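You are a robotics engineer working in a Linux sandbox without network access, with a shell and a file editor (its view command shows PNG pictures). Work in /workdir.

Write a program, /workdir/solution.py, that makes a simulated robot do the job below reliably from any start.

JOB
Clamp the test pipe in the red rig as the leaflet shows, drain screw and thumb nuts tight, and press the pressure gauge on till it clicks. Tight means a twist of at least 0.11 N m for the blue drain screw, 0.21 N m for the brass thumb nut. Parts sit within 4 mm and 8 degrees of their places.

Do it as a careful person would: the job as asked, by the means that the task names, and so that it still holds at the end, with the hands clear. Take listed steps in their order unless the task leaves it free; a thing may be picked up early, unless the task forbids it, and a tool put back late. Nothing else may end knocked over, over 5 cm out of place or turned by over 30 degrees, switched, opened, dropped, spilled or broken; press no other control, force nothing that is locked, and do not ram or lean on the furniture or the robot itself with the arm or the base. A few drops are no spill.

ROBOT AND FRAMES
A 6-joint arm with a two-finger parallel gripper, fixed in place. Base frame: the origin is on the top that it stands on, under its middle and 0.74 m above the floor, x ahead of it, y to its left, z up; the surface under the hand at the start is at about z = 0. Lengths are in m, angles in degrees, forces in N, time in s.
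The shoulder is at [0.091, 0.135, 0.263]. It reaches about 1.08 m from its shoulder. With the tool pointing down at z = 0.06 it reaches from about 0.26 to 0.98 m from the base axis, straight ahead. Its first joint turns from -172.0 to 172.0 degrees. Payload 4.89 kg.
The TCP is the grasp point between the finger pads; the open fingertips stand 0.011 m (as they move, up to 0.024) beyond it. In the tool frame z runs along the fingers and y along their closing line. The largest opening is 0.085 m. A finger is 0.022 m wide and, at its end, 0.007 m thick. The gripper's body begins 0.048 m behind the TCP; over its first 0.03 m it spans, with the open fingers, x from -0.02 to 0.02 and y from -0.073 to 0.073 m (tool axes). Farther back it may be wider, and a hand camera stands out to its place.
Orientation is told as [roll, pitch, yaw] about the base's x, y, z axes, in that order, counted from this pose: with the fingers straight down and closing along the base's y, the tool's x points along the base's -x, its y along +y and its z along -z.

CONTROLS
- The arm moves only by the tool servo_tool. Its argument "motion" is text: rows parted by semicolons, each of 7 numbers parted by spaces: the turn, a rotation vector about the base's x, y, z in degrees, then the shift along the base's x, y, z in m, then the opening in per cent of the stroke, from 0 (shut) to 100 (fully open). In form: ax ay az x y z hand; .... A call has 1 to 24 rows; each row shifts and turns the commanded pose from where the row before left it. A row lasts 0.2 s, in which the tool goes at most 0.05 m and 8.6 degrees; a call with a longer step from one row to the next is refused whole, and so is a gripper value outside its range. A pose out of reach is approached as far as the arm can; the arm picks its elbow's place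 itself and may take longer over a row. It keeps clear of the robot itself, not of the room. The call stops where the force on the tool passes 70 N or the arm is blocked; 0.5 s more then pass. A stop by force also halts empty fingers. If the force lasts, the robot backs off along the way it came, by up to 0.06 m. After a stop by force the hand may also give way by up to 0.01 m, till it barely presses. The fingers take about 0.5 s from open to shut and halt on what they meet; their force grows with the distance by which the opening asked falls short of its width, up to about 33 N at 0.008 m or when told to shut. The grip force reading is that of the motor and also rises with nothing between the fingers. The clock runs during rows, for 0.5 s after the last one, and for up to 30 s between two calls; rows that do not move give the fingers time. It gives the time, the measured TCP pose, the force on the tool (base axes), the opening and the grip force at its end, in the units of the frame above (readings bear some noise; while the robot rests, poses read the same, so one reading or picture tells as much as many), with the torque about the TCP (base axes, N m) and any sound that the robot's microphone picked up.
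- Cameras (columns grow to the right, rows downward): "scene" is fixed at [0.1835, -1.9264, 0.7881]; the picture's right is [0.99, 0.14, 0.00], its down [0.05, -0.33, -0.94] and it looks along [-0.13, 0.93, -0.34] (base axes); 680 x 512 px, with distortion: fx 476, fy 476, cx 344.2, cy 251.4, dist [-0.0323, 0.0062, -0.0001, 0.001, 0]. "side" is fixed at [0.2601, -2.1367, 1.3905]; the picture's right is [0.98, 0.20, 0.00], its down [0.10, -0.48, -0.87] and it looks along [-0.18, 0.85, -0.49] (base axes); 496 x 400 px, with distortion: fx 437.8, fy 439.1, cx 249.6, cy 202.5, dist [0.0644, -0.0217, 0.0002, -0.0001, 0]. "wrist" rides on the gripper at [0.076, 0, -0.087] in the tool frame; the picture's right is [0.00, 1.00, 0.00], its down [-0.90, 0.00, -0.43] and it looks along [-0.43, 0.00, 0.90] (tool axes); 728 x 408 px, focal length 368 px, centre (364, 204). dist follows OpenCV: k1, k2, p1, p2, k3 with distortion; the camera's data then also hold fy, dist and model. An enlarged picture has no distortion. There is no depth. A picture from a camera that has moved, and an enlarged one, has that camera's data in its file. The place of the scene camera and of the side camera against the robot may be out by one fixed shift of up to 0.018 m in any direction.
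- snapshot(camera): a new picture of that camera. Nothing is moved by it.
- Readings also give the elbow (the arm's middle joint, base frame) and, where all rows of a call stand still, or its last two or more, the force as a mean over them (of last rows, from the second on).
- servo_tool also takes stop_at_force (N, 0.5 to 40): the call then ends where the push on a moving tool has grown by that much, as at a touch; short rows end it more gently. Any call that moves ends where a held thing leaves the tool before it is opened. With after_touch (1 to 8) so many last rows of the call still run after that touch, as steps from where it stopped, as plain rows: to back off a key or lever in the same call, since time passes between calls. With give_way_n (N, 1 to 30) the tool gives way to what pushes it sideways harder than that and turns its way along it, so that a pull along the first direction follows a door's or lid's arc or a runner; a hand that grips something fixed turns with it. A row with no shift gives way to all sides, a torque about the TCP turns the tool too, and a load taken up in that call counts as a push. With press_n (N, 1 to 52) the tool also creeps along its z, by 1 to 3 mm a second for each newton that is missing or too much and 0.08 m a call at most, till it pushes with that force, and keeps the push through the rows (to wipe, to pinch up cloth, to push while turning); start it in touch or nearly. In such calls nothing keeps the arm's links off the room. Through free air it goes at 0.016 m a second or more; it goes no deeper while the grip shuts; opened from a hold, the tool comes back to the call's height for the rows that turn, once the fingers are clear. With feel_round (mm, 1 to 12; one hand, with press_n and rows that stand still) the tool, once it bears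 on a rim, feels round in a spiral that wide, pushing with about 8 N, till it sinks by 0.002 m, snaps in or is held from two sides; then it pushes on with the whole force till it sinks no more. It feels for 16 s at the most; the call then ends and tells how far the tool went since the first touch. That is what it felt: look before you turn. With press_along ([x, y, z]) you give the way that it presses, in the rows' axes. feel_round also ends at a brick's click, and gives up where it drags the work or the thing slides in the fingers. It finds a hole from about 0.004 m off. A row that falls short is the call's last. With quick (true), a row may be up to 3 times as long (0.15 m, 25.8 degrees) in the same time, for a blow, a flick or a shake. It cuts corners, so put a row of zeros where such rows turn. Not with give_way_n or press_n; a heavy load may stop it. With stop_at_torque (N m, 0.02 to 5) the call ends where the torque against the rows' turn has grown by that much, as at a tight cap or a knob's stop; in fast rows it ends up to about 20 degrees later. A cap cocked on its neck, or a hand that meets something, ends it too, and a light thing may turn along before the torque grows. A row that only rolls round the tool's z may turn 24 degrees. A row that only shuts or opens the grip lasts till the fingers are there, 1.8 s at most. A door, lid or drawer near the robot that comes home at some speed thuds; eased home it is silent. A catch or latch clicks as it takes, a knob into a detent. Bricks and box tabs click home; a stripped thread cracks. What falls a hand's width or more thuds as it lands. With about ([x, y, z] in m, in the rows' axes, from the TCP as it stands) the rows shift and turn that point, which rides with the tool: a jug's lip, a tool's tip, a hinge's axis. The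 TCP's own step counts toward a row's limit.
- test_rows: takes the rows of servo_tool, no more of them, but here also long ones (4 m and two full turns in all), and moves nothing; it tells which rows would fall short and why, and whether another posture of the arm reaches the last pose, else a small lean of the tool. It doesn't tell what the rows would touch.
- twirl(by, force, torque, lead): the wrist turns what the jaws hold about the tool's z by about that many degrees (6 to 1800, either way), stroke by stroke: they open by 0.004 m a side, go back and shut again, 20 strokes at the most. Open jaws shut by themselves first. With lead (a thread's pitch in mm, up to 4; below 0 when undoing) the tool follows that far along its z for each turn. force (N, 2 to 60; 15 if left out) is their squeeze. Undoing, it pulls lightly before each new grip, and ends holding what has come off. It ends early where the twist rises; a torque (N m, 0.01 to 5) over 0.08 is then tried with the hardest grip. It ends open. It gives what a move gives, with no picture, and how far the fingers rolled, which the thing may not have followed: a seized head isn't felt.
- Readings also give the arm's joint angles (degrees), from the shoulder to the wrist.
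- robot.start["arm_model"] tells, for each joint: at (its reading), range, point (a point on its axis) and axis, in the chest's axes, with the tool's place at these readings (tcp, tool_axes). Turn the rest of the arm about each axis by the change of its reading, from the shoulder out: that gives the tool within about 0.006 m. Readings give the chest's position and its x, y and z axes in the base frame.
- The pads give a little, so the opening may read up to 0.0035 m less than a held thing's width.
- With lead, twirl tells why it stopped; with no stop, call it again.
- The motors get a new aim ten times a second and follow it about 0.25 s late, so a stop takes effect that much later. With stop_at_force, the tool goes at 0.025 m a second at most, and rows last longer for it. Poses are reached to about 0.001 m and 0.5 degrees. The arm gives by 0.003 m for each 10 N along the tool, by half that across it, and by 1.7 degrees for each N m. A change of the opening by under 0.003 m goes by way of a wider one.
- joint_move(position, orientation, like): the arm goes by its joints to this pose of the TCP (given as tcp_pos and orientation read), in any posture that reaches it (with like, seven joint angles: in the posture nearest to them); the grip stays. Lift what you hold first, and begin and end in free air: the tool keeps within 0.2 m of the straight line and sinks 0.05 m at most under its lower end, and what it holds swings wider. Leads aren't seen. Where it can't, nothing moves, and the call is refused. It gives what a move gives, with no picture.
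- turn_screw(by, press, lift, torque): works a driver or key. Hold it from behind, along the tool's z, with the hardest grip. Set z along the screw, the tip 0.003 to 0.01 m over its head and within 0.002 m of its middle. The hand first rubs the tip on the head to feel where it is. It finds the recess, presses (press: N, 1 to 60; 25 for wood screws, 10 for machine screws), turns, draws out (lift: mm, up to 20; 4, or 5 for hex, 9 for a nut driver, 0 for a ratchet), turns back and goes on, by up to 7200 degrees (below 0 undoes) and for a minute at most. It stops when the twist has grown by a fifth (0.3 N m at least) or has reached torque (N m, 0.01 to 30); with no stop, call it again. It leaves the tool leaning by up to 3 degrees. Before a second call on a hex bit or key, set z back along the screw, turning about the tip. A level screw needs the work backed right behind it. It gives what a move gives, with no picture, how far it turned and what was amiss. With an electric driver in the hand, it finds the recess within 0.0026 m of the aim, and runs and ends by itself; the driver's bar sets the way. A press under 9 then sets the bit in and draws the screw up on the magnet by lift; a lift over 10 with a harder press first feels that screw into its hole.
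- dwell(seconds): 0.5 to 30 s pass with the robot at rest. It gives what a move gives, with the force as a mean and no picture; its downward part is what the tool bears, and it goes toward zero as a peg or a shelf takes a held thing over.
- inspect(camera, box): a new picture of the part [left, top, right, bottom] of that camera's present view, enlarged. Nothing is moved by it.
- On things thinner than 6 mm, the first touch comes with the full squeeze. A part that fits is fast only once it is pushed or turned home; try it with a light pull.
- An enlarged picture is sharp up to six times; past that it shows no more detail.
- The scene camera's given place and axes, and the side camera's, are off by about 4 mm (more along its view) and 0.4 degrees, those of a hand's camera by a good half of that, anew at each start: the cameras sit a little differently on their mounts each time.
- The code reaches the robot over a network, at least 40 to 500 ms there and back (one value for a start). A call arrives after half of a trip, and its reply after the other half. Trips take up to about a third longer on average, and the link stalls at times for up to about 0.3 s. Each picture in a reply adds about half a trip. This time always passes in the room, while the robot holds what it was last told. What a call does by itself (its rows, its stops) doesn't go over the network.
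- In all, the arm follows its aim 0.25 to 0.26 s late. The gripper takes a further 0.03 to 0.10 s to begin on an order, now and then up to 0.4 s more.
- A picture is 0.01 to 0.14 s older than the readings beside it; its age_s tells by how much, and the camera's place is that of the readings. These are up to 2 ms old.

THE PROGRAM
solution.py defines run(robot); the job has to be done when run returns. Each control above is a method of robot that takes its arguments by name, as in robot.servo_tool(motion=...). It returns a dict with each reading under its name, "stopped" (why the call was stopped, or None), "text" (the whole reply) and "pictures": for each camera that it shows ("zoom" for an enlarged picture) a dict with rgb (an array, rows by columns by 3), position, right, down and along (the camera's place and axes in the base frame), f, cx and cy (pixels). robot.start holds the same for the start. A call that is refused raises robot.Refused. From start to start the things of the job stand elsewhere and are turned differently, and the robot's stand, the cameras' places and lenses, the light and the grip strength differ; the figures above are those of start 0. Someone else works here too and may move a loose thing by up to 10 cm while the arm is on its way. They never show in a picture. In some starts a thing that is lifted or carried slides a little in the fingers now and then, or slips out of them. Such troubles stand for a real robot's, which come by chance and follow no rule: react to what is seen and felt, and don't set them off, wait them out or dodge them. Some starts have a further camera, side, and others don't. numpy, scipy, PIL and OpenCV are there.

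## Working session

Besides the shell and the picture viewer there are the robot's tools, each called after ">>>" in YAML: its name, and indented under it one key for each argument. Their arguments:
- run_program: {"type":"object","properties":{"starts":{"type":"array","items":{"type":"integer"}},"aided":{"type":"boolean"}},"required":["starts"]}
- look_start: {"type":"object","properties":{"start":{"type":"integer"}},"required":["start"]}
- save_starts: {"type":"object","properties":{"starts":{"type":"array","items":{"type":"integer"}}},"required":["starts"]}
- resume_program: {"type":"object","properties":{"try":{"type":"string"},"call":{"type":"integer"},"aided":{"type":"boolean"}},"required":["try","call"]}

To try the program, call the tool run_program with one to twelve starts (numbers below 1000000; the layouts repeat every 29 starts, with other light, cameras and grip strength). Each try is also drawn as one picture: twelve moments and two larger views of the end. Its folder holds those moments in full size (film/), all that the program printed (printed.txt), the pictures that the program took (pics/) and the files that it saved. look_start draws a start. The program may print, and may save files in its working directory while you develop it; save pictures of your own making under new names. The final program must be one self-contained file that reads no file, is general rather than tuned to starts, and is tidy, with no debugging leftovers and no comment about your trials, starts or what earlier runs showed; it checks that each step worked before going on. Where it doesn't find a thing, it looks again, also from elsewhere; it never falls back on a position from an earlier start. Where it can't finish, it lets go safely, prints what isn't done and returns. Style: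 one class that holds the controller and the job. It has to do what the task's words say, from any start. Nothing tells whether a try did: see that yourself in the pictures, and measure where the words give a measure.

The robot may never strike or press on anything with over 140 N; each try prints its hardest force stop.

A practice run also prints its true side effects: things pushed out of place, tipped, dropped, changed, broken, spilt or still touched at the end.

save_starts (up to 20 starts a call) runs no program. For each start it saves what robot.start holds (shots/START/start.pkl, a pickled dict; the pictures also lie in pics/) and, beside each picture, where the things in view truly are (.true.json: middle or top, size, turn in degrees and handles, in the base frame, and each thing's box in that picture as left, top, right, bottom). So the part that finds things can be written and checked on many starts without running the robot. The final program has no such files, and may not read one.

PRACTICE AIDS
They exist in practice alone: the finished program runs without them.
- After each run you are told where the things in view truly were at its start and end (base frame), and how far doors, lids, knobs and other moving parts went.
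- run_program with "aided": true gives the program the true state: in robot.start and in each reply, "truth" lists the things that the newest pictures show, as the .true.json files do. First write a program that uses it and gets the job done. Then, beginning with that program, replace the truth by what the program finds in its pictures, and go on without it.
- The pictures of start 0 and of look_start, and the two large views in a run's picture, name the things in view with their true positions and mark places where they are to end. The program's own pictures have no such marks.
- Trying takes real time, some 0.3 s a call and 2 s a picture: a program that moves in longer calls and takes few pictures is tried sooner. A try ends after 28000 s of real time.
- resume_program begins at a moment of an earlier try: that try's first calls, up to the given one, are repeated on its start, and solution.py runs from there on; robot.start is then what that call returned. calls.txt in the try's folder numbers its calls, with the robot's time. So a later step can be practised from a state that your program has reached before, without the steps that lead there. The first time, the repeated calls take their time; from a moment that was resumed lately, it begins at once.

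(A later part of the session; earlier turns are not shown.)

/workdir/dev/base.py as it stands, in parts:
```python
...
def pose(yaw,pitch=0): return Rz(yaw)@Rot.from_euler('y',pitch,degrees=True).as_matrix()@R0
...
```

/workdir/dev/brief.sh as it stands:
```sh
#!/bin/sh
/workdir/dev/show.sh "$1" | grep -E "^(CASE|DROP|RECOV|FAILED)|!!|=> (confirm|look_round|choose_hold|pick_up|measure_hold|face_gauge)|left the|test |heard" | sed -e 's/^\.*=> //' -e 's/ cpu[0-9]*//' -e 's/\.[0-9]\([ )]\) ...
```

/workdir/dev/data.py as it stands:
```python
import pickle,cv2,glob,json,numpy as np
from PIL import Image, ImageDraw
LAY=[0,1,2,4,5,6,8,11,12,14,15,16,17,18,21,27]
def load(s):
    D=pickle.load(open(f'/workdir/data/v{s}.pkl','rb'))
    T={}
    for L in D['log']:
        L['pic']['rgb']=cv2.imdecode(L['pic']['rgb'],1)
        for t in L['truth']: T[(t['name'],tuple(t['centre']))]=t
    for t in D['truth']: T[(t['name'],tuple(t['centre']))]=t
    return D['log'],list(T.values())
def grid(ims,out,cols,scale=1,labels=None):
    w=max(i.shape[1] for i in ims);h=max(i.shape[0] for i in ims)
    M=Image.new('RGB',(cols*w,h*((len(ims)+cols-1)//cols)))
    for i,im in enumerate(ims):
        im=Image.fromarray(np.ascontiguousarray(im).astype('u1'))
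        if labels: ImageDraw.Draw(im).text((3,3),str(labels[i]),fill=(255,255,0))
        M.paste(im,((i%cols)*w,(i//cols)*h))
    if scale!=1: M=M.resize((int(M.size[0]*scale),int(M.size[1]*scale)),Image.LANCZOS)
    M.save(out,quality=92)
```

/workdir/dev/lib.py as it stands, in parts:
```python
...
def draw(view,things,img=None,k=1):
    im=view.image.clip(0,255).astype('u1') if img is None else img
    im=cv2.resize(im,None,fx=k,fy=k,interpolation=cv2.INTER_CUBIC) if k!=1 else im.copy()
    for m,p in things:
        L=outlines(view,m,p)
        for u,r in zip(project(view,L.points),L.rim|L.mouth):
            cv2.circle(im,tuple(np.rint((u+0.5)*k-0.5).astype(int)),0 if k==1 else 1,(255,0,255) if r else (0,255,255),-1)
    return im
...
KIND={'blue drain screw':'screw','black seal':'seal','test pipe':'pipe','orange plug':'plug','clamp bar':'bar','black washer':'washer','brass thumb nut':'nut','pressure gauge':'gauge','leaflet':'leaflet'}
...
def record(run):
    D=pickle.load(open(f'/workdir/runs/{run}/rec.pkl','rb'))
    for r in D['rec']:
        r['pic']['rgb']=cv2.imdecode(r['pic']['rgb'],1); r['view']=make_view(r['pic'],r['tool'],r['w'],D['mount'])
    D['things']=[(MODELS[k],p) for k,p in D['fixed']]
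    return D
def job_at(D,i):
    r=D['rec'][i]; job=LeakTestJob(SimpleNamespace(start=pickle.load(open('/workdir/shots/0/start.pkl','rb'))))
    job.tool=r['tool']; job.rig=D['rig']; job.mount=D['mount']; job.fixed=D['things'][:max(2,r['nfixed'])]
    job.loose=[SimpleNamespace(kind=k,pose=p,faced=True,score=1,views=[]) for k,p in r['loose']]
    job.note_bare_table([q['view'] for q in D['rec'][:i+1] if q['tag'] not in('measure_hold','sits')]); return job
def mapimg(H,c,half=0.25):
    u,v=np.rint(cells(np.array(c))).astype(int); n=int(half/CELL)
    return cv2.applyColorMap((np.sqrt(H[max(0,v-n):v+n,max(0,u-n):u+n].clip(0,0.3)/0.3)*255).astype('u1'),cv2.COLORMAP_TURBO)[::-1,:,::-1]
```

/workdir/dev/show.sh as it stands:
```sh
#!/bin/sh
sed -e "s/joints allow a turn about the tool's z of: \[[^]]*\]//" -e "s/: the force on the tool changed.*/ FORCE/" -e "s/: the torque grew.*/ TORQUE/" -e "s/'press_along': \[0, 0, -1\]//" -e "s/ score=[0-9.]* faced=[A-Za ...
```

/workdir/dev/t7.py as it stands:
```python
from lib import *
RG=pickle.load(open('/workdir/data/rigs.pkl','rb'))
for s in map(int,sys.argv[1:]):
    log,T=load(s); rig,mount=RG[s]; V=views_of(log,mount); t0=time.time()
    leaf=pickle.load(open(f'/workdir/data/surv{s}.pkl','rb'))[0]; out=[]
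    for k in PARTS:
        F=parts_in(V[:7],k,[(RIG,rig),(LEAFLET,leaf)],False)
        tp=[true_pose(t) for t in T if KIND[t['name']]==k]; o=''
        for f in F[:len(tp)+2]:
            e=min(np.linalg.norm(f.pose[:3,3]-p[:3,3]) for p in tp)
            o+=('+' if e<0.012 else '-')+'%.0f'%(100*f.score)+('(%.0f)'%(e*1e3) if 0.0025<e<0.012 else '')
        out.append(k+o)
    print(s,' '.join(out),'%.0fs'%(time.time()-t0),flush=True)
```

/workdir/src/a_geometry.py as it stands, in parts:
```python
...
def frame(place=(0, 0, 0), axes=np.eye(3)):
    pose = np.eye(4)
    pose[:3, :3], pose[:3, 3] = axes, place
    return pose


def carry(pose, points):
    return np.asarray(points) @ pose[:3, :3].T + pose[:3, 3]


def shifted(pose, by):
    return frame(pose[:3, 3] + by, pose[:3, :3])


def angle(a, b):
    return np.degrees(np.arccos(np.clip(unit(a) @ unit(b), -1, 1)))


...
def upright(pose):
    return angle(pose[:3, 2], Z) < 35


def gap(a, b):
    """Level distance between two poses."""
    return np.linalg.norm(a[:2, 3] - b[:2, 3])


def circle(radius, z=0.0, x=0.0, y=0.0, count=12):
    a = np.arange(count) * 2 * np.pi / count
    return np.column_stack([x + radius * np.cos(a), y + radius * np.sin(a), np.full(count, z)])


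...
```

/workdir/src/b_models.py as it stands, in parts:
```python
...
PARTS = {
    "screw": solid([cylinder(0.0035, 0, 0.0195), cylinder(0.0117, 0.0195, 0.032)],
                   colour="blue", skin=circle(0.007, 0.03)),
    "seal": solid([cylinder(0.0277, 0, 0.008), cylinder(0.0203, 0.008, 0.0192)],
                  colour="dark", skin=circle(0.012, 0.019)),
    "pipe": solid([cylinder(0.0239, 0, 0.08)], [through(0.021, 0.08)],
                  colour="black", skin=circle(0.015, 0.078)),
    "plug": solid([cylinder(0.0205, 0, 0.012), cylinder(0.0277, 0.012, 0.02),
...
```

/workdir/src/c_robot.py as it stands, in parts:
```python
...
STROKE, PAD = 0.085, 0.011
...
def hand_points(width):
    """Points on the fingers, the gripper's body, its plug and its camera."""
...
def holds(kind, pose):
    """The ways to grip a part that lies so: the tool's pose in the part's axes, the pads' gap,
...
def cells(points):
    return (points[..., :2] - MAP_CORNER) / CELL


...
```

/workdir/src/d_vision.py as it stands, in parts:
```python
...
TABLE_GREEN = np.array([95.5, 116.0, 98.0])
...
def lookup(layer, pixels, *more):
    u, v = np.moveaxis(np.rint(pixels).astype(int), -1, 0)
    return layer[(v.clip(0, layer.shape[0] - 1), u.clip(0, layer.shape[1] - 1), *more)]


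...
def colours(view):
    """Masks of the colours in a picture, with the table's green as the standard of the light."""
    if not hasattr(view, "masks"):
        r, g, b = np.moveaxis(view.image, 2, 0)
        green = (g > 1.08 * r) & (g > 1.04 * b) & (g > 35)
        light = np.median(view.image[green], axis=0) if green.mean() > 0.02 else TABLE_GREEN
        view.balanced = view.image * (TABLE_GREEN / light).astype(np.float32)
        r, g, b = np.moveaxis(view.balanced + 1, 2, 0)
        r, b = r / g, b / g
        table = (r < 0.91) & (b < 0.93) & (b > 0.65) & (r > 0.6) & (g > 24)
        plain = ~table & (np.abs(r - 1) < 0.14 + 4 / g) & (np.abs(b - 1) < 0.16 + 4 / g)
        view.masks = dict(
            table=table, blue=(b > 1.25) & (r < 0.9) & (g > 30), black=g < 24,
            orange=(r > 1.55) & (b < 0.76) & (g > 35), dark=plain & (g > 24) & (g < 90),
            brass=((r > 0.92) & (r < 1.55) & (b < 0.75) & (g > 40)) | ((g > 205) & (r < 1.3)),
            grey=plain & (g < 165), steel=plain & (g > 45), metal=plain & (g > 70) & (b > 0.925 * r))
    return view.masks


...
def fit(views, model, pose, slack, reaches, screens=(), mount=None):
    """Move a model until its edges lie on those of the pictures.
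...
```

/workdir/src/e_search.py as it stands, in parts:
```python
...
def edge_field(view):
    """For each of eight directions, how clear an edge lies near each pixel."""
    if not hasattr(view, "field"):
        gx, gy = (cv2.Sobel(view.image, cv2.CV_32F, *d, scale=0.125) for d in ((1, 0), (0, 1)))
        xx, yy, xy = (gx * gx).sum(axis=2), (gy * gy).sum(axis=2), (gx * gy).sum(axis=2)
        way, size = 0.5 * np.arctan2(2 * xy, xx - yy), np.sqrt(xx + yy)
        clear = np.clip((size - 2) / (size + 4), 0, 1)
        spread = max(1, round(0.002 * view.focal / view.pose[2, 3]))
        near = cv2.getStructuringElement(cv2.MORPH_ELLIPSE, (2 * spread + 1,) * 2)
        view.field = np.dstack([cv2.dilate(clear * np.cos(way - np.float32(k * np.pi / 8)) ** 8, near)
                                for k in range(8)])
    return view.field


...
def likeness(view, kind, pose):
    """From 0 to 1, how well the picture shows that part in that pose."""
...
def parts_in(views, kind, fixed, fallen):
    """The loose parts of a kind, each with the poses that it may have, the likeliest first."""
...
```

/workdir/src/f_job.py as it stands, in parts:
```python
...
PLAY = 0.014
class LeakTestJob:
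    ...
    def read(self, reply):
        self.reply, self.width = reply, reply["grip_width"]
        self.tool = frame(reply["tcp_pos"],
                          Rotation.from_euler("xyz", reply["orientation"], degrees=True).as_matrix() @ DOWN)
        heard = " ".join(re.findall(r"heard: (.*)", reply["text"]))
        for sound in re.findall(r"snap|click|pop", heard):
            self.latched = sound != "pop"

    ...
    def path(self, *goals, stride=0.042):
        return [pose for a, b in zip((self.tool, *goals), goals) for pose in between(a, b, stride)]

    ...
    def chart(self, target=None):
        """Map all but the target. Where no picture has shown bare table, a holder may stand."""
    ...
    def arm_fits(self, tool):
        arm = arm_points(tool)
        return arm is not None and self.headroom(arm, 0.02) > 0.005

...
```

View /workdir/view/a.png

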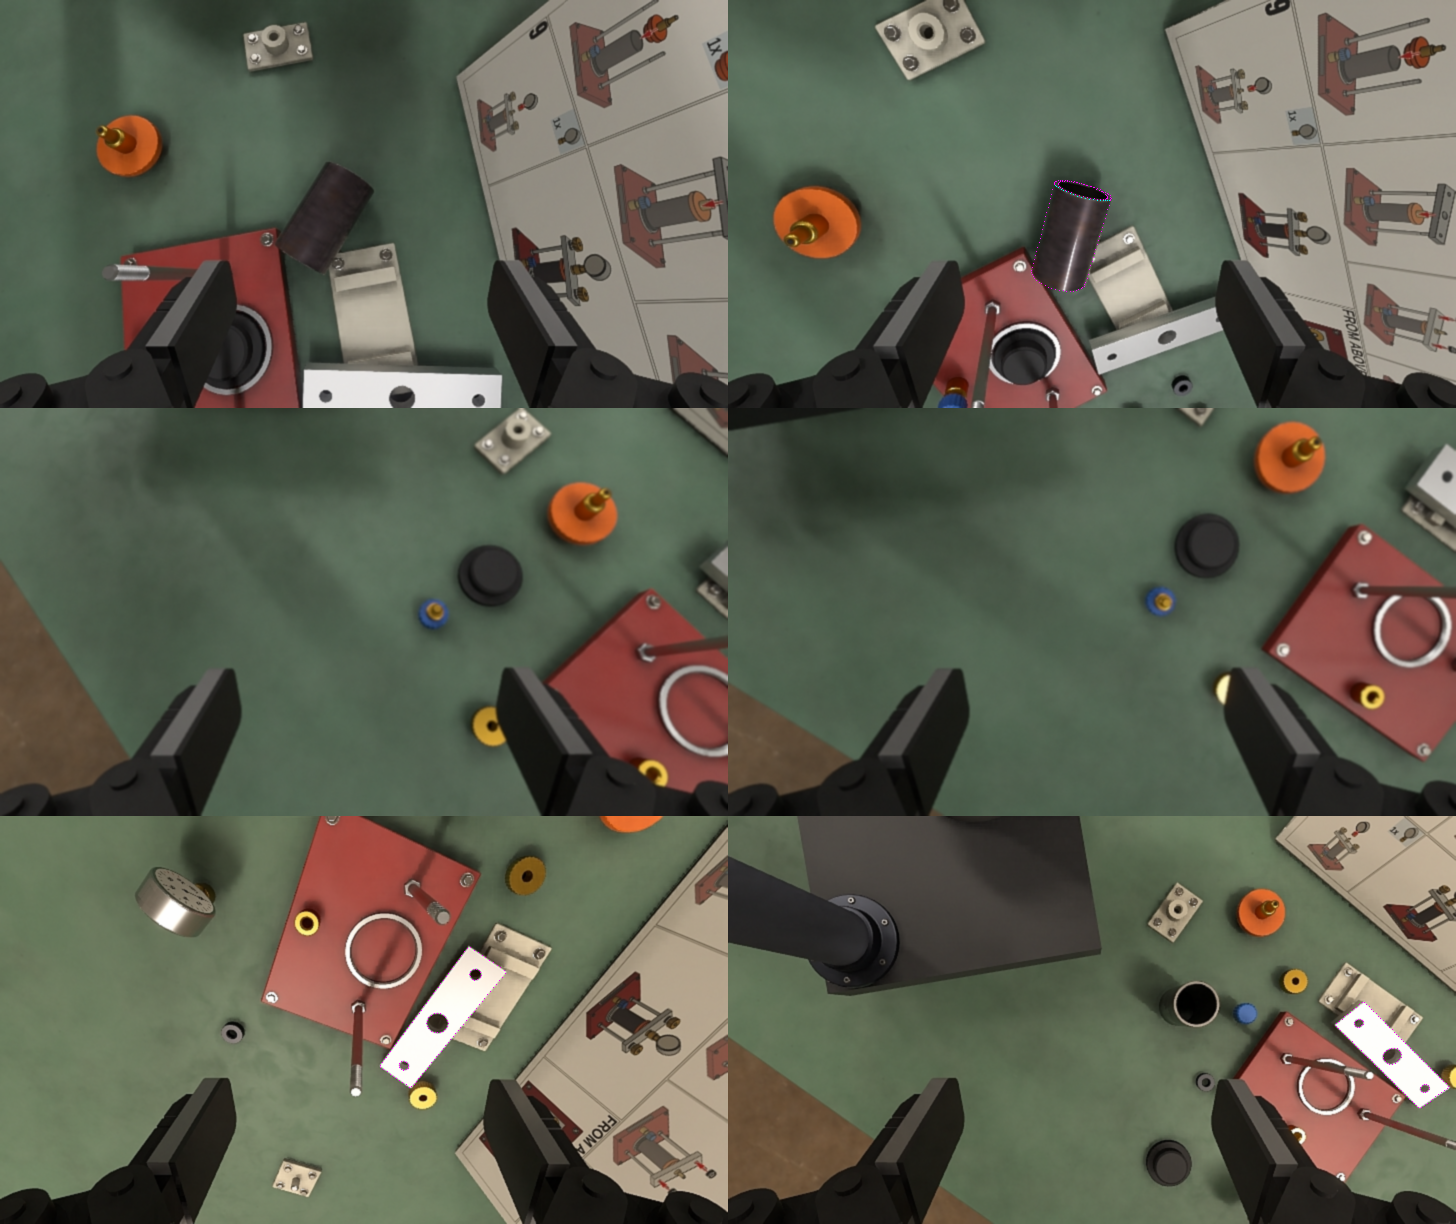

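```bash
cd /workdir; export OMP_NUM_THREADS=1 OPENBLAS_NUM_THREADS=1; dev/brief.sh runs/022_start18/log.txt 200| grep -v "test " | head -24;  dev/show.sh runs/022_start18/log.txt | grep -B12 -m1 "left the" | grep -v "test would" | cut -c1-200; cat > dev/t17.py <<'E'
from lib import *
from PIL import Image
from collections import Counter
ims=[]
for run,kind in (('022_start2','bar'),('022_start18','screw')):
    D=record(run); job=job_at(D,len(D['rec'])-1)
    job.fixed=D['things']
    part=[p for p in job.loose if p.kind==kind]
    if not part:
        part=parts_in([r['view'] for r in D['rec'][-2:]],kind,job.fixed,True); job.loose+=part
    part=part[0]; print(part.pose)
    job.chart(part); out=[]
    for h in holds(kind,part.pose):
        t=part.pose@h.pose
        pts=carry(t, np.vstack([hand_points(h.width), hand_points(min(h.width + PLAY, STROKE))]))
        d=pts[:,2]-lookup(job.heights[0],cells(pts)); k=d.argmin()
        out.append((round(d[k]*1e3,1),round(h.lean),h.offset,job.arm_fits(t),job.arm_fits(shifted(t,0.1*Z)),(carry(np.linalg.inv(t),pts[k])*1e3).round(),(carry(np.linalg.inv(job.rig),pts[k])*1e3).round()))
    for o in sorted(out,key=lambda o:-o[0])[:9]: print(o)
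    ims.append(cv2.resize(mapimg(job.heights[0.002],part.pose[:3,3]),None,fx=2,fy=2,interpolation=0))
ims.append(cv2.resize(draw(D['rec'][-1]['view'],[(PARTS[kind],part.pose)]),(892,500)))
Image.fromarray(np.hstack(ims)).save('view/a.png')
E
python3 dev/t17.py
```

```text
hold width=0.025 lean=0.000 cost=0.002} direct
confirm True {screw (161 -384 -0)y-1 t0.0} TRUE [((161 -383 0) 12 0)]
hold width=0.025 lean=0.000 cost=0.000} direct
pick_up False
hold width=0.025 lean=0.000 cost=0.075} direct
look_round None TRUE [((221 -384 17) 167 180)]
confirm False {screw (161 -384 -0)y-1 t0.0} TRUE [((221 -384 17) 167 180)]
look_round None {screw (221 -384 32)y-179 t180.0}[180] TRUE [((221 -384 17) 167 180)]
hold width=0.025 lean=120.000 cost=20.017} aside
confirm True {screw (221 -383 32)y-178 t180.0} TRUE [((221 -384 17) 167 180)]
hold width=0.025 lean=120.000 cost=20.001} aside
pick_up True
measure_hold None in tool (14 0 7) tilt -59 was (13 -0 6) base (220 -590 127)y60 t179 TRUE [((221 -591 112) 46 179)]
look_round None TRUE [((220 -589 17) 46 180)]
look_round None {screw (225 -611 11)y107 t90.0}[90 66] TRUE [((220 -589 17) 46 180)]
hold width=0.025 lean=44.999 cost=7.521} aside
confirm True {screw (223 -611 11)y93 t90.0} TRUE [((220 -589 17) 46 180)]
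hold width=0.025 lean=44.999 cost=7.509} aside
pick_up True
measure_hold None in tool (-12 0 37) tilt 45 was (-12 -0 36) base (220 -590 94)y-60 t0 TRUE [((218 -586 117) -149 90)]
hold width=0.025 lean=0.000 cost=0.008} direct
confirm True {screw (220 -590 -0)y-59 t0.0} TRUE [((213 -578 10) -165 65)]
hold width=0.025 lean=0.000 cost=0.002} direct
pick_up True
..=> confirm True {screw (220.0 -590.8 -0.0)y-59 t0.0} TRUE [((213.0 -578.0 10.0) -165.0 65)] cpu57
..choose_hold {screw (220.0 -590.8 -0.0)y-59 t0.0} [36] -165 [1]
..=> choose_hold {(0.0 0.0 42.6)y-0 t180.0 width=0.025 lean=0.000 offset=0 cost=0.002} direct cpu59
..pick_up {screw (220.0 -590.8 -0.0)y-59 t0.0} {(0.0 0.0 42.6)y-0 t180.0 width=0.025 lean=0.000 offset=0 cost=0.002}
 #279 t346 servo1 (220.2 -590.7 125.7) o [0.1 0.0 120.5] j 152.1 F [-0.4 -0.2 0.1] T [-0.03 0.05 -0.04] w38.4 g0
 #280 t351 servo17 {stop_at_force: 5} (220.3 -591.9 42.8) o [0.1 0.0 120.5] j 152.1 F [0.2 -0.4 0.6] T [0.01 0.0 -0.02] w38.4 g0
 #281 t353 servo1 (220.2 -591.9 42.9) o [-0.4 0.1 120.5] j 151.9 F [0.15 0.32 0.19] T [-0.03 0.0 0.03] w22.0 g42
 #282 t355 servo3 {stop_at_force: 15} (221.0 -590.7 55.1) u12.2 o [-0.3 0.1 120.5] j 152.0 F [0.7 0.8 -0.9] T [0.03 0.02 -0.01] w22.0 g42
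..=> pick_up True cpu59
.feed {screw}
 #284 t363 servo24 (298.6 -554.8 134.7) u91.8 o [0.4 0.3 -101.2] j 21.4 F [-1.1 0.1 -1.1] T [0.02 -0.02 0.0] w22.0 g42
 #285 t369 servo24 (379.8 -495.7 134.3) u91.4 o [0.1 0.1 65.0] j -135.3 F [0.1 -0.2 -0.2] T [0.03 -0.04 0.01] w0.1 g33
..!! feed RuntimeError(the screw has left the fingers)
[[-0.6019 -0.7662 -0.225   0.4835]
 [ 0.7973 -0.5609 -0.2229 -0.3845]
 [ 0.0446 -0.3135  0.9485  0.0096]
 [ 0.      0.      0.      1.    ]]
(np.float64(-2.5), 60, np.float64(0.0625), np.True_, np.True_, array([  6., -34.,  20.]), array([92., 35., 13.]))
(np.float64(-3.5), 52, np.float64(0.0625), np.True_, np.True_, array([  5., -34.,  20.]), array([91., 35., 12.]))
(np.float64(-4.5), 45, np.float64(0.0625), np.True_, np.True_, array([-6., 34., 20.]), array([91., 36., 11.]))
(np.float64(-4.5), 45, np.float64(0.0625), np.True_, np.True_, array([  6., -34.,  20.]), array([91., 36., 11.]))
(np.float64(-5.8), 38, np.float64(0.0625), np.True_, np.True_, array([-5., 34., 20.]), array([90., 36., 10.]))
(np.float64(-5.8), 38, np.float64(0.0625), np.True_, np.True_, array([  5., -34.,  20.]), array([90., 36., 10.]))
(np.float64(-7.4), 30, np.float64(0.0625), np.True_, np.True_, array([-5., 34., 20.]), array([90., 37.,  8.]))
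(np.float64(-7.4), 30, np.float64(0.0625), np.True_, np.True_, array([  6., -34.,  20.]), array([90., 37.,  8.]))
(np.float64(-9.4), 60, np.float64(0.0625), False, False, array([-11.,  40.,  13.]), array([-29.,  49.,   6.]))
[[-0.      0.3225  0.9466  0.5437]
 [-0.      0.9466 -0.3225 -0.438 ]
 [-1.     -0.     -0.      0.0118]
 [ 0.      0.      0.      1.    ]]
(np.float64(-11.7), 60, 0, np.True_, np.True_, array([ 6., 26., 23.]), array([ 78., 117.,  11.]))
(np.float64(-13.5), 70, 0, np.True_, np.True_, array([-11., -19.,  24.]), array([ 77., 108.,  10.]))
(np.float64(-13.5), 70, 0, np.True_, np.True_, array([11., 19., 24.]), array([ 77., 108.,  10.]))
(np.float64(-15.1), 120, 0, np.True_, np.True_, array([11., 26., 17.]), array([ 77., 116.,   8.]))
(np.float64(-15.1), 120, 0, np.True_, np.True_, array([-11., -26.,  17.]), array([ 77., 116.,   8.]))
(np.float64(-16.2), 80, 0, np.True_, np.True_, array([-11., -19.,  24.]), array([ 77., 109.,   7.]))
(np.float64(-16.2), 80, 0, np.True_, np.True_, array([11., 19., 24.]), array([ 77., 109.,   7.]))
(np.float64(-16.9), 60, 0, np.True_, np.True_, array([ 76.,  10., -80.]), array([203., 139.,  59.]))
(np.float64(-17.0), 90, 0, np.True_, np.True_, array([11., 26., 23.]), array([ 75., 115.,   6.]))
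```

View /workdir/view/a.png

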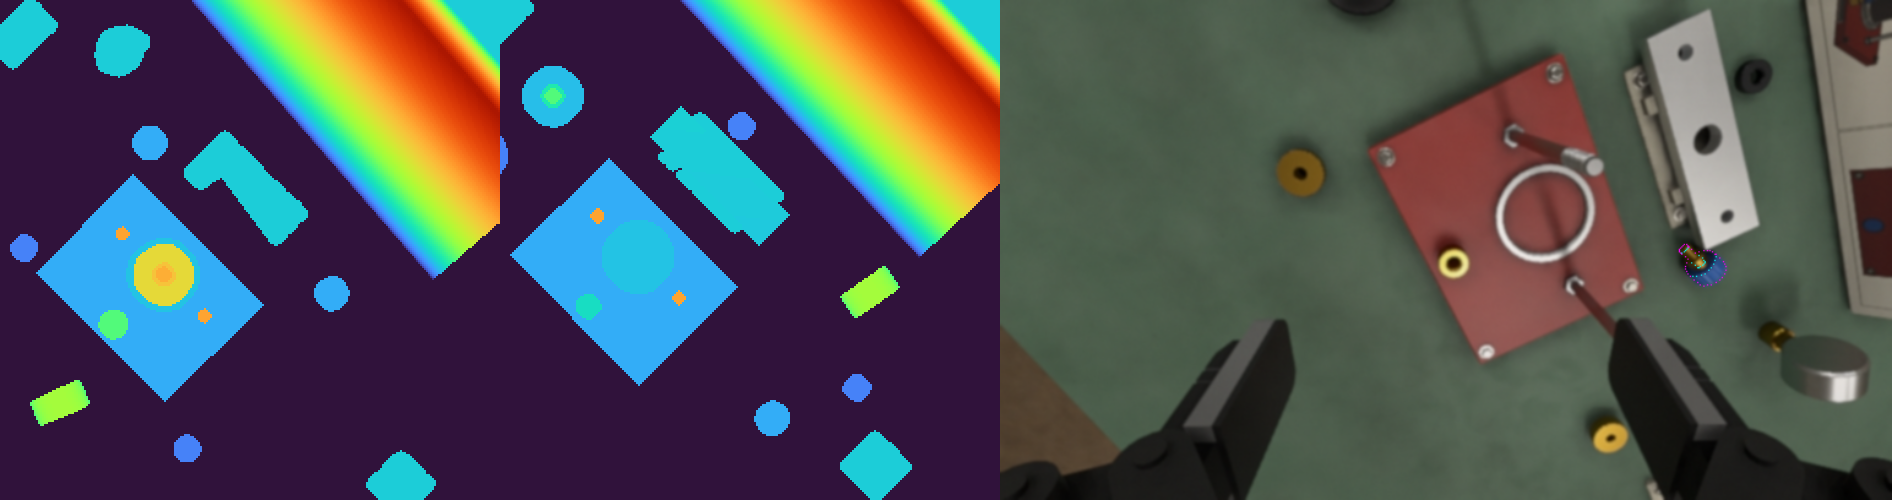

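```bash
cd /workdir; dev/show.sh runs/022_start2/log.txt | sed -n '/^\.feed {screw/,/!! tighten/p' | grep -v "servo[0-9]* (" | cut -c1-190 | sed -e 's/{kind.*}//' | head -48; dev/show.sh runs/022_start2/log.txt | sed -n '/!! tighten/,/=> sits/p' | cut -c1-190 | head -30
```

```text
.feed {screw}
..measure_hold
 #36 look 10 measure_hold
..=> measure_hold None in tool (-0.6 -0.0 41.9) tilt -0.4 was (0.1 -0.0 42.5) base (346.1 -458.7 53.0)y-115 t0.4 TRUE [((346.0 -458.0 51.5) -92.0 1)] cpu28
 #38 t101 servo5 {stop_at_force: 8} (346.3 -460.1 69.1) u27.2 o [-0.1 -0.3 65.1] j -137.7 F [-0.2 -0.2 0.9] T [0.06 0.05 0.02] w24.9 g35 stopped in row 5 FORCE
.=> feed True cpu28
.start_thread {screw}
 #39 t106 servo20 {press_n: 4 } (346.4 -459.0 68.7) u26.8 o [0.0 -0.5 -75.2] j 2.9 F [0.1 -2.3 2.9] T [0.03 0.0 0.0] w24.9 g35
..is_fast
 #41 t108 servo7 {stop_at_force: 5} (346.4 -459.0 68.7) u26.8 o [0.0 -0.5 -75.2] j 2.8 F [-1.2 -0.6 0.3] T [-0.06 -0.02 -0.03] w24.9 g35 stopped in row 3 FORCE
..=> is_fast True cpu28
.run_down {screw} 1296.000
 #43 t115 servo8 {stop_at_torque: 0.1} (347.0 -460.6 61.6) o [-0.2 -0.7 -69.4] j -2.9 F [0.4 -5.8 1.0] T [-0.18 -0.02 -0.01] w24.7 g21
 #45 t121 servo8 {stop_at_torque: 0.1} (347.2 -461.1 60.4) o [-0.7 -1.0 -69.3] j -2.7 F [2.9 -12.5 0.4] T [-0.05 -0.09 0.04] w24.7 g20
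 #47 t129 servo8 {stop_at_torque: 0.1} (347.3 -461.5 62.0) o [-0.1 -1.9 -69.4] j -3.0 F [5.2 -18.0 -0.8] T [-0.32 0.01 0.01] w24.4 g20
 #49 t135 servo8 {stop_at_torque: 0.1} (349.4 -453.1 60.1) o [-0.7 0.9 65.2] j -137.0 F [-1.5 0.1 1.7] T [0.06 -0.02 0.0] w24.5 g20 stopped in row 3 TORQUE
.=> run_down True cpu29
.let_go
tighten [1]
.run_down {screw} 320
 #56 t145 servo5 {stop_at_force: 8} (346.8 -459.5 62.4) o [-0.2 0.0 64.7] j -137.2 F [-1.1 -0.6 0.3] T [0.02 0.03 -0.01] w36.6 g0
 #58 t149 servo7 {stop_at_torque: 0.1} (347.0 -460.5 60.9) o [-0.1 -0.3 -67.8] j -4.5 F [0.6 -2.9 0.3] T [-0.05 0.0 0.01] w24.8 g23
 #60 t155 servo7 {stop_at_torque: 0.1} (347.0 -460.7 61.4) o [-0.1 -0.9 -67.2] j -5.1 F [2.9 -6.1 -0.6] T [-0.19 0.07 0.01] w24.8 g20
.=> run_down False cpu29
.run_down {screw} 320
 #62 t161 servo7 {stop_at_torque: 0.1} (347.3 -461.2 59.8) o [-0.5 -1.1 -67.3] j -4.9 F [6.1 -12.8 -0.6] T [-0.16 0.05 0.03] w24.8 g20
 #64 t167 servo7 {stop_at_torque: 0.1} (350.7 -456.6 61.6) o [-1.0 -0.4 32.9] j -105.1 F [0.0 0.2 0.1] T [-0.04 0.01 -0.01] w24.6 g20 stopped in row 4 TORQUE
.=> run_down True cpu29
.twist {screw}
 #66 t176 servo24 {stop_at_torque: 0.16} (346.7 -459.7 61.5) o [0.1 -0.4 -3.4] j -69.2 F [0.0 0.3 -0.2] T [-0.01 -0.05 0.03] w24.7 g35
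.=> twist 0.000 cpu29
.twist {screw}
 #68 t184 servo24 {stop_at_torque: 0.16} (346.8 -459.8 61.4) o [0.1 -0.3 -3.3] j -69.2 F [4.2 -3.6 0.1] T [-0.16 -0.02 -0.04] w24.4 g35
.=> twist 0.000 cpu29
.twist {screw}
 #70 t194 servo24 {stop_at_torque: 0.16} (348.0 -459.5 61.9) o [0.1 -0.1 -3.2] j -69.1 F [6.6 -4.1 -0.2] T [0.05 -0.14 0.01] w24.5 g34
.=> twist 0.000 cpu29
.twist {screw}
 #72 t203 servo24 {stop_at_torque: 0.16} (347.7 -459.6 61.7) o [-0.2 -0.6 -3.3] j -69.2 F [10.3 -4.1 0.0] T [0.02 -0.15 0.0] w24.5 g35
.=> twist 0.000 cpu29
.twist {screw}
 #74 t212 servo24 {stop_at_torque: 0.16} (347.7 -459.5 61.9) o [-0.3 -0.9 -3.5] j -69.1 F [14.2 -6.5 -0.2] T [-0.18 -0.15 -0.02] w24.5 g35
.=> twist 0.000 cpu30
.twist {screw}
 #76 t222 servo24 {stop_at_torque: 0.16} (347.4 -459.5 61.7) o [-0.7 -1.2 -3.4] j -69.3 F [13.3 -6.4 -0.1] T [-0.19 -0.21 0.06] w24.3 g35
.=> twist 0.000 cpu30
.twist {screw}
 #78 t231 servo24 {stop_at_torque: 0.16} (348.2 -459.4 61.7) o [-0.5 -1.4 -3.2] j -69.5 F [18.9 -7.1 0.4] T [-0.17 -0.4 0.08] w25.0 g35
.!! tighten RuntimeError("the screw doesnt get tight")
tighten [1]
.run_down {screw} 320
 #85 t264 servo9 (346.1 -457.7 62.3) o [-0.8 2.0 92.5] j -165.0 F [18.19 -0.49 1.42] T [0.05 -0.32 0.06] w24.3 g23
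 #86 t267 servo7 {stop_at_torque: 0.1} (343.4 -456.3 61.4) o [1.4 -3.1 -52.5] j -21.2 F [-2.4 4.6 2.7] T [0.19 -0.05 -0.07] w25.2 g20 stopped in row 7 TORQUE
.=> run_down True cpu30
.twist {screw}
 #87 t269 servo1 (343.3 -456.3 61.3) o [1.4 -3.1 -52.5] j -21.3 F [-0.05 -0.17 0.03] T [0.01 -0.02 -0.01] w36.7 g0
 #89 t272 servo8 (347.5 -460.7 86.6) o [-0.5 -0.2 -51.6] j -20.6 F [0.4 -0.5 -0.1] T [0.01 -0.02 0.03] w36.7 g0
 #90 t274 servo6 {stop_at_force: 8} (346.5 -458.9 61.6) o [-0.2 0.1 -51.1] j -21.2 F [0.2 -0.6 -0.4] T [0.0 -0.02 -0.03] w36.7 g0
 #91 t277 servo11 (346.7 -459.3 61.5) o [0.7 -0.3 92.7] j -164.7 F [-1.92 -0.14 0.73] T [0.02 0.02 0.02] w25.1 g35
 #92 t279 servo24 {stop_at_torque: 0.16} (346.7 -459.2 61.5) o [0.5 0.0 82.1] j -154.3 F [0.4 0.0 -0.1] T [-0.01 0.02 -0.1] w25.1 g35 stopped in row 4 TORQUE
 #93 t280 servo2 (346.7 -459.2 61.4) o [0.5 0.0 79.9] j -152.0 F [0.2 -1.0 0.5] T [0.03 0.0 0.22] w25.1 g34
 #94 t281 dwell {seconds: 0.5} (346.7 -459.2 61.4) o [0.5 0.0 79.8] j -151.9 F [-0.15 -0.26 0.09] T [0.02 0.03 0.15] w25.1 g35
.=> twist 0.185 cpu31
.twist {screw}
 #95 t284 servo5 (346.7 -459.7 61.5) o [0.1 0.0 92.3] j -164.6 F [-0.27 -0.12 0.35] T [-0.01 0.04 -0.01] w25.1 g35
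 #96 t285 servo24 {stop_at_torque: 0.16} (346.7 -459.7 61.5) o [0.1 0.0 90.8] j -163.2 F [-0.6 0.0 0.0] T [0.02 0.0 -0.19] w25.1 g35 stopped in row 2 TORQUE
 #97 t286 servo2 (346.7 -459.7 61.5) o [0.1 0.0 88.6] j -160.9 F [-0.7 0.9 0.3] T [0.02 0.02 0.19] w25.1 g35
 #98 t288 dwell {seconds: 0.5} (346.7 -459.7 61.5) o [0.1 0.0 88.5] j -160.9 F [-0.36 0.18 0.21] T [0.01 0.04 0.2] w25.1 g35
.=> twist 0.195 cpu31
.let_go
 #99 t289 servo1 (346.7 -459.7 61.5) o [0.1 0.0 88.0] j -160.4 F [-0.39 -0.04 -0.18] T [0.02 0.0 0.01] w39.9 g0
 #100 t290 servo2 (346.6 -459.7 131.6) o [0.1 0.0 88.0] j -160.4 F [-0.3 -0.7 0.1] T [0.02 -0.05 0.0] w39.9 g0
 #101 t292 servo1 (346.5 -459.7 131.5) o [0.1 0.0 88.0] j -160.4 F [-0.14 -0.07 0.14] T [-0.02 0.04 -0.01] w85.2 g0
.sits {screw} (346.7 -459.3 19.0)y0 t0.0
 #102 look 11 sits
.=> sits (347.2 -459.3 19.1)y0 t0.3 TRUE [((347.0 -460.0 19.5) -89.0 0)] cpu31
```

```bash
cd /workdir; export OMP_NUM_THREADS=1 OPENBLAS_NUM_THREADS=1; python3 - <<'E'
def sub(f,a,b):
    s=open(f).read(); assert s.count(a)==1,(f,a,s.count(a)); open(f,'w').write(s.replace(a,b))
sub('src/d_vision.py','''        view.balanced = view.image * (TABLE_GREEN / light).astype(np.float32)
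        r, g, b = np.moveaxis(view.balanced + 1, 2, 0)''','''        r, g, b = np.moveaxis(view.image * (TABLE_GREEN / light).astype(np.float32) + 1, 2, 0)''')
sub('src/d_vision.py','''black=g < 24,''','''black=(g < 24) | ((g < 70) & (r > 0.97) & (b > 0.85)),''')
sub('src/e_search.py','''near)
                                for k in range(8)])''','''near)
                                .astype(np.float16) for k in range(8)])''')
sub('src/b_models.py','''colour="blue", skin=circle(0.007, 0.03))''','''colour="blue", skin=circle(0.0095, 0.026))''')
sub('src/b_models.py','''colour="black", skin=circle(0.015, 0.078))''','''colour="black", skin=np.vstack([circle(0.014, 0.078), circle(0.014, 0.05)]))''')
E
cat > dev/t19.py <<'E'
from lib import *
import os
res={}
for run in sys.argv[1:]:
    if not os.path.exists(f'runs/{run}/rec.pkl'): continue
    D=record(run)
    for i,r in enumerate(D['rec']):
        if r['tag']!='confirm' or not r['truth']: continue
        k,p=min(r['loose'],key=lambda kp:gap(kp[1]@frame(PARTS[kp[0]].corners.mean(axis=0)),r['tool']))
        pose=fit([r['view']],PARTS[k],p,(0.01, 0.01, 0.0002, 0.1, 0.1, 10),(0.003,0.002,0.001))
        L=likeness(r['view'],k,pose); c=carry(pose,(PARTS[k].corners.min(0)+PARTS[k].corners.max(0))/2)
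        T=[t for t in r['truth'] if KIND[t['name']]==k]
        ok=any(np.linalg.norm(c-t['centre'])<0.005 and abs(angle(pose[:3,2],Z)-t['tilt'])<15 for t in T)
        res.setdefault((k,upright(pose),ok),[]).append(int(100*L))
for k in sorted(res): print(k,sorted(res[k])[:14] if k[2] else sorted(res[k])[::-1][:14],len(res[k]))
E
python3 dev/t19.py $(cd runs; ls -d 021_* 022_*); python3 dev/t7.py 0 1 2 4 5 6 8 11 12 | cut -c1-150
```

```text
('bar', np.True_, True) [60, 82, 82, 90, 100, 100, 100, 100] 8
('gauge', np.False_, False) [0, 0] 2
('gauge', np.False_, True) [0, 0, 0, 0, 12, 16, 40, 41, 48, 48, 49, 50, 53, 53] 21
('gauge', np.True_, False) [56] 1
('gauge', np.True_, True) [51, 60, 62, 64, 68, 70, 70, 71, 72, 72, 73, 74, 74, 74] 43
('nut', np.False_, True) [61, 100] 2
('nut', np.True_, False) [0] 1
('nut', np.True_, True) [34, 69, 69, 70, 71, 78, 90, 91, 93, 93, 93, 94, 94, 94] 27
('pipe', np.False_, True) [80, 86] 2
('pipe', np.True_, False) [75] 1
('pipe', np.True_, True) [74, 76, 77, 78, 78, 78, 79, 79, 80, 80, 82, 83, 84, 84] 22
('plug', np.True_, False) [0] 1
('plug', np.True_, True) [62, 73, 78, 78, 78, 78, 80, 82, 82, 82, 83, 84, 85, 86] 20
('screw', np.False_, False) [45] 1
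('screw', np.False_, True) [42, 46, 50, 52, 54, 58, 59, 60, 62, 65, 65, 67, 68, 68] 20
('screw', np.True_, False) [64, 0] 2
('screw', np.True_, True) [79, 81, 85, 87, 90, 90, 90, 93, 93, 93, 96, 96, 96, 96] 20
('seal', np.False_, True) [87, 88] 2
('seal', np.True_, False) [34, 0] 2
('seal', np.True_, True) [38, 72, 77, 94, 96, 96, 96, 96, 98, 98, 98, 98, 100, 100] 24
('washer', np.True_, False) [4] 1
('washer', np.True_, True) [81, 86, 88, 93, 93, 95, 95, 97, 97, 100, 100, 100, 100, 100] 14
0 screw+55 seal+68 pipe+78 plug+63 bar+79 washer+86+82 nut+67+62 gauge+80 10s
1 screw+61 seal+85 pipe+77 plug+59 bar+73-28 washer+84+79 nut+86+81 gauge 13s
2 screw+73 seal+82 pipe+81 plug+66 bar+71-31-29 washer+86+82 nut+83+69 gauge+71 17s
4 screw+48 seal+89 pipe+73 plug+69 bar+85 washer+86 nut+50+43 gauge+57 13s
5 screw+59 seal+86 pipe+72 plug+68 bar+85 washer+83+82 nut+84+75 gauge 14s
6 screw+54 seal+86 pipe+75 plug+69 bar+74 washer+81+76 nut+81+75 gauge+58 15s
8 screw+55 seal+80 pipe+73 plug+71 bar+86 washer+85+79 nut+70+61 gauge+58 11s
11 screw+51 seal+87 pipe+50 plug+68 bar+80 washer+77+73 nut+82+81 gauge+69 11s
12 screw+51 seal+83 pipe+59 plug+52 bar+83 washer+78+72 nut+79+70 gauge+72 13s
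```

```bash
cd /workdir; cat runs/02[0-2]_*/log.txt | grep "test would" | sed -e 's/.*would fall short: row [0-9, ]*(row [0-9]*: //' -e 's/short by [^;)]*//' -e 's/\[.*//' -e 's/[0-9]\+/N/g' | sort | uniq -c | sort -rn | head; for k in screw seal pipe plug bar washer nut gauge; do echo -n "$k: "; cat runs/02[12]_*/log.txt | awk -v k="kind=$k " '/^\.*pick_up/{on=index($0,k)} on&&/stop_at_force.: 15/{for(i=1;i<=NF;i++) if($i~/^w[0-9]/) print substr($i,2)}' | sort -n | uniq | tr '\n' ' '; echo; done
```

```text
   2535 the arm would meet the robot's body; ; no clear posture reaches the last pose from here; it does with the tool turned by 
    527 the arm would meet the robot's body; ; no clear posture reaches the last pose from here)
    231 the arm would meet the robot's body; ; another posture of the arm reaches the last pose)
     60 the arm can't take that pose from this posture; ; no clear posture reaches the last pose from here)
     14 joint N at its end (N is at the shoulder); ; no clear posture reaches the last pose from here)
screw: 22.0 24.2 24.4 24.5 24.6 24.7 24.8 24.9 25.0 25.1 25.2 25.4 
seal: 40.2 40.3 40.4 40.5 40.6 40.7 40.8 41.0 41.1 41.2 41.3 41.4 54.8 54.9 55.3 
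pipe: 47.4 47.5 47.6 47.9 48.0 48.1 48.2 48.3 48.4 48.5 48.6 
plug: 17.5 17.6 17.7 17.9 18.0 18.1 
bar: 39.7 39.8 40.1 40.2 40.3 40.4 40.5 
washer: 21.0 21.1 21.2 21.4 21.5 21.6 21.7 21.8 
nut: 28.7 29.1 29.2 29.4 29.5 29.6 29.7 29.8 29.9 30.0 30.1 30.2 30.5 
gauge: 23.6 23.8 23.9 24.0 24.1 24.2 24.3 24.4 38.6 49.4 49.5 49.6 49.7 49.9 50.0 50.1 50.8 51.9 
```

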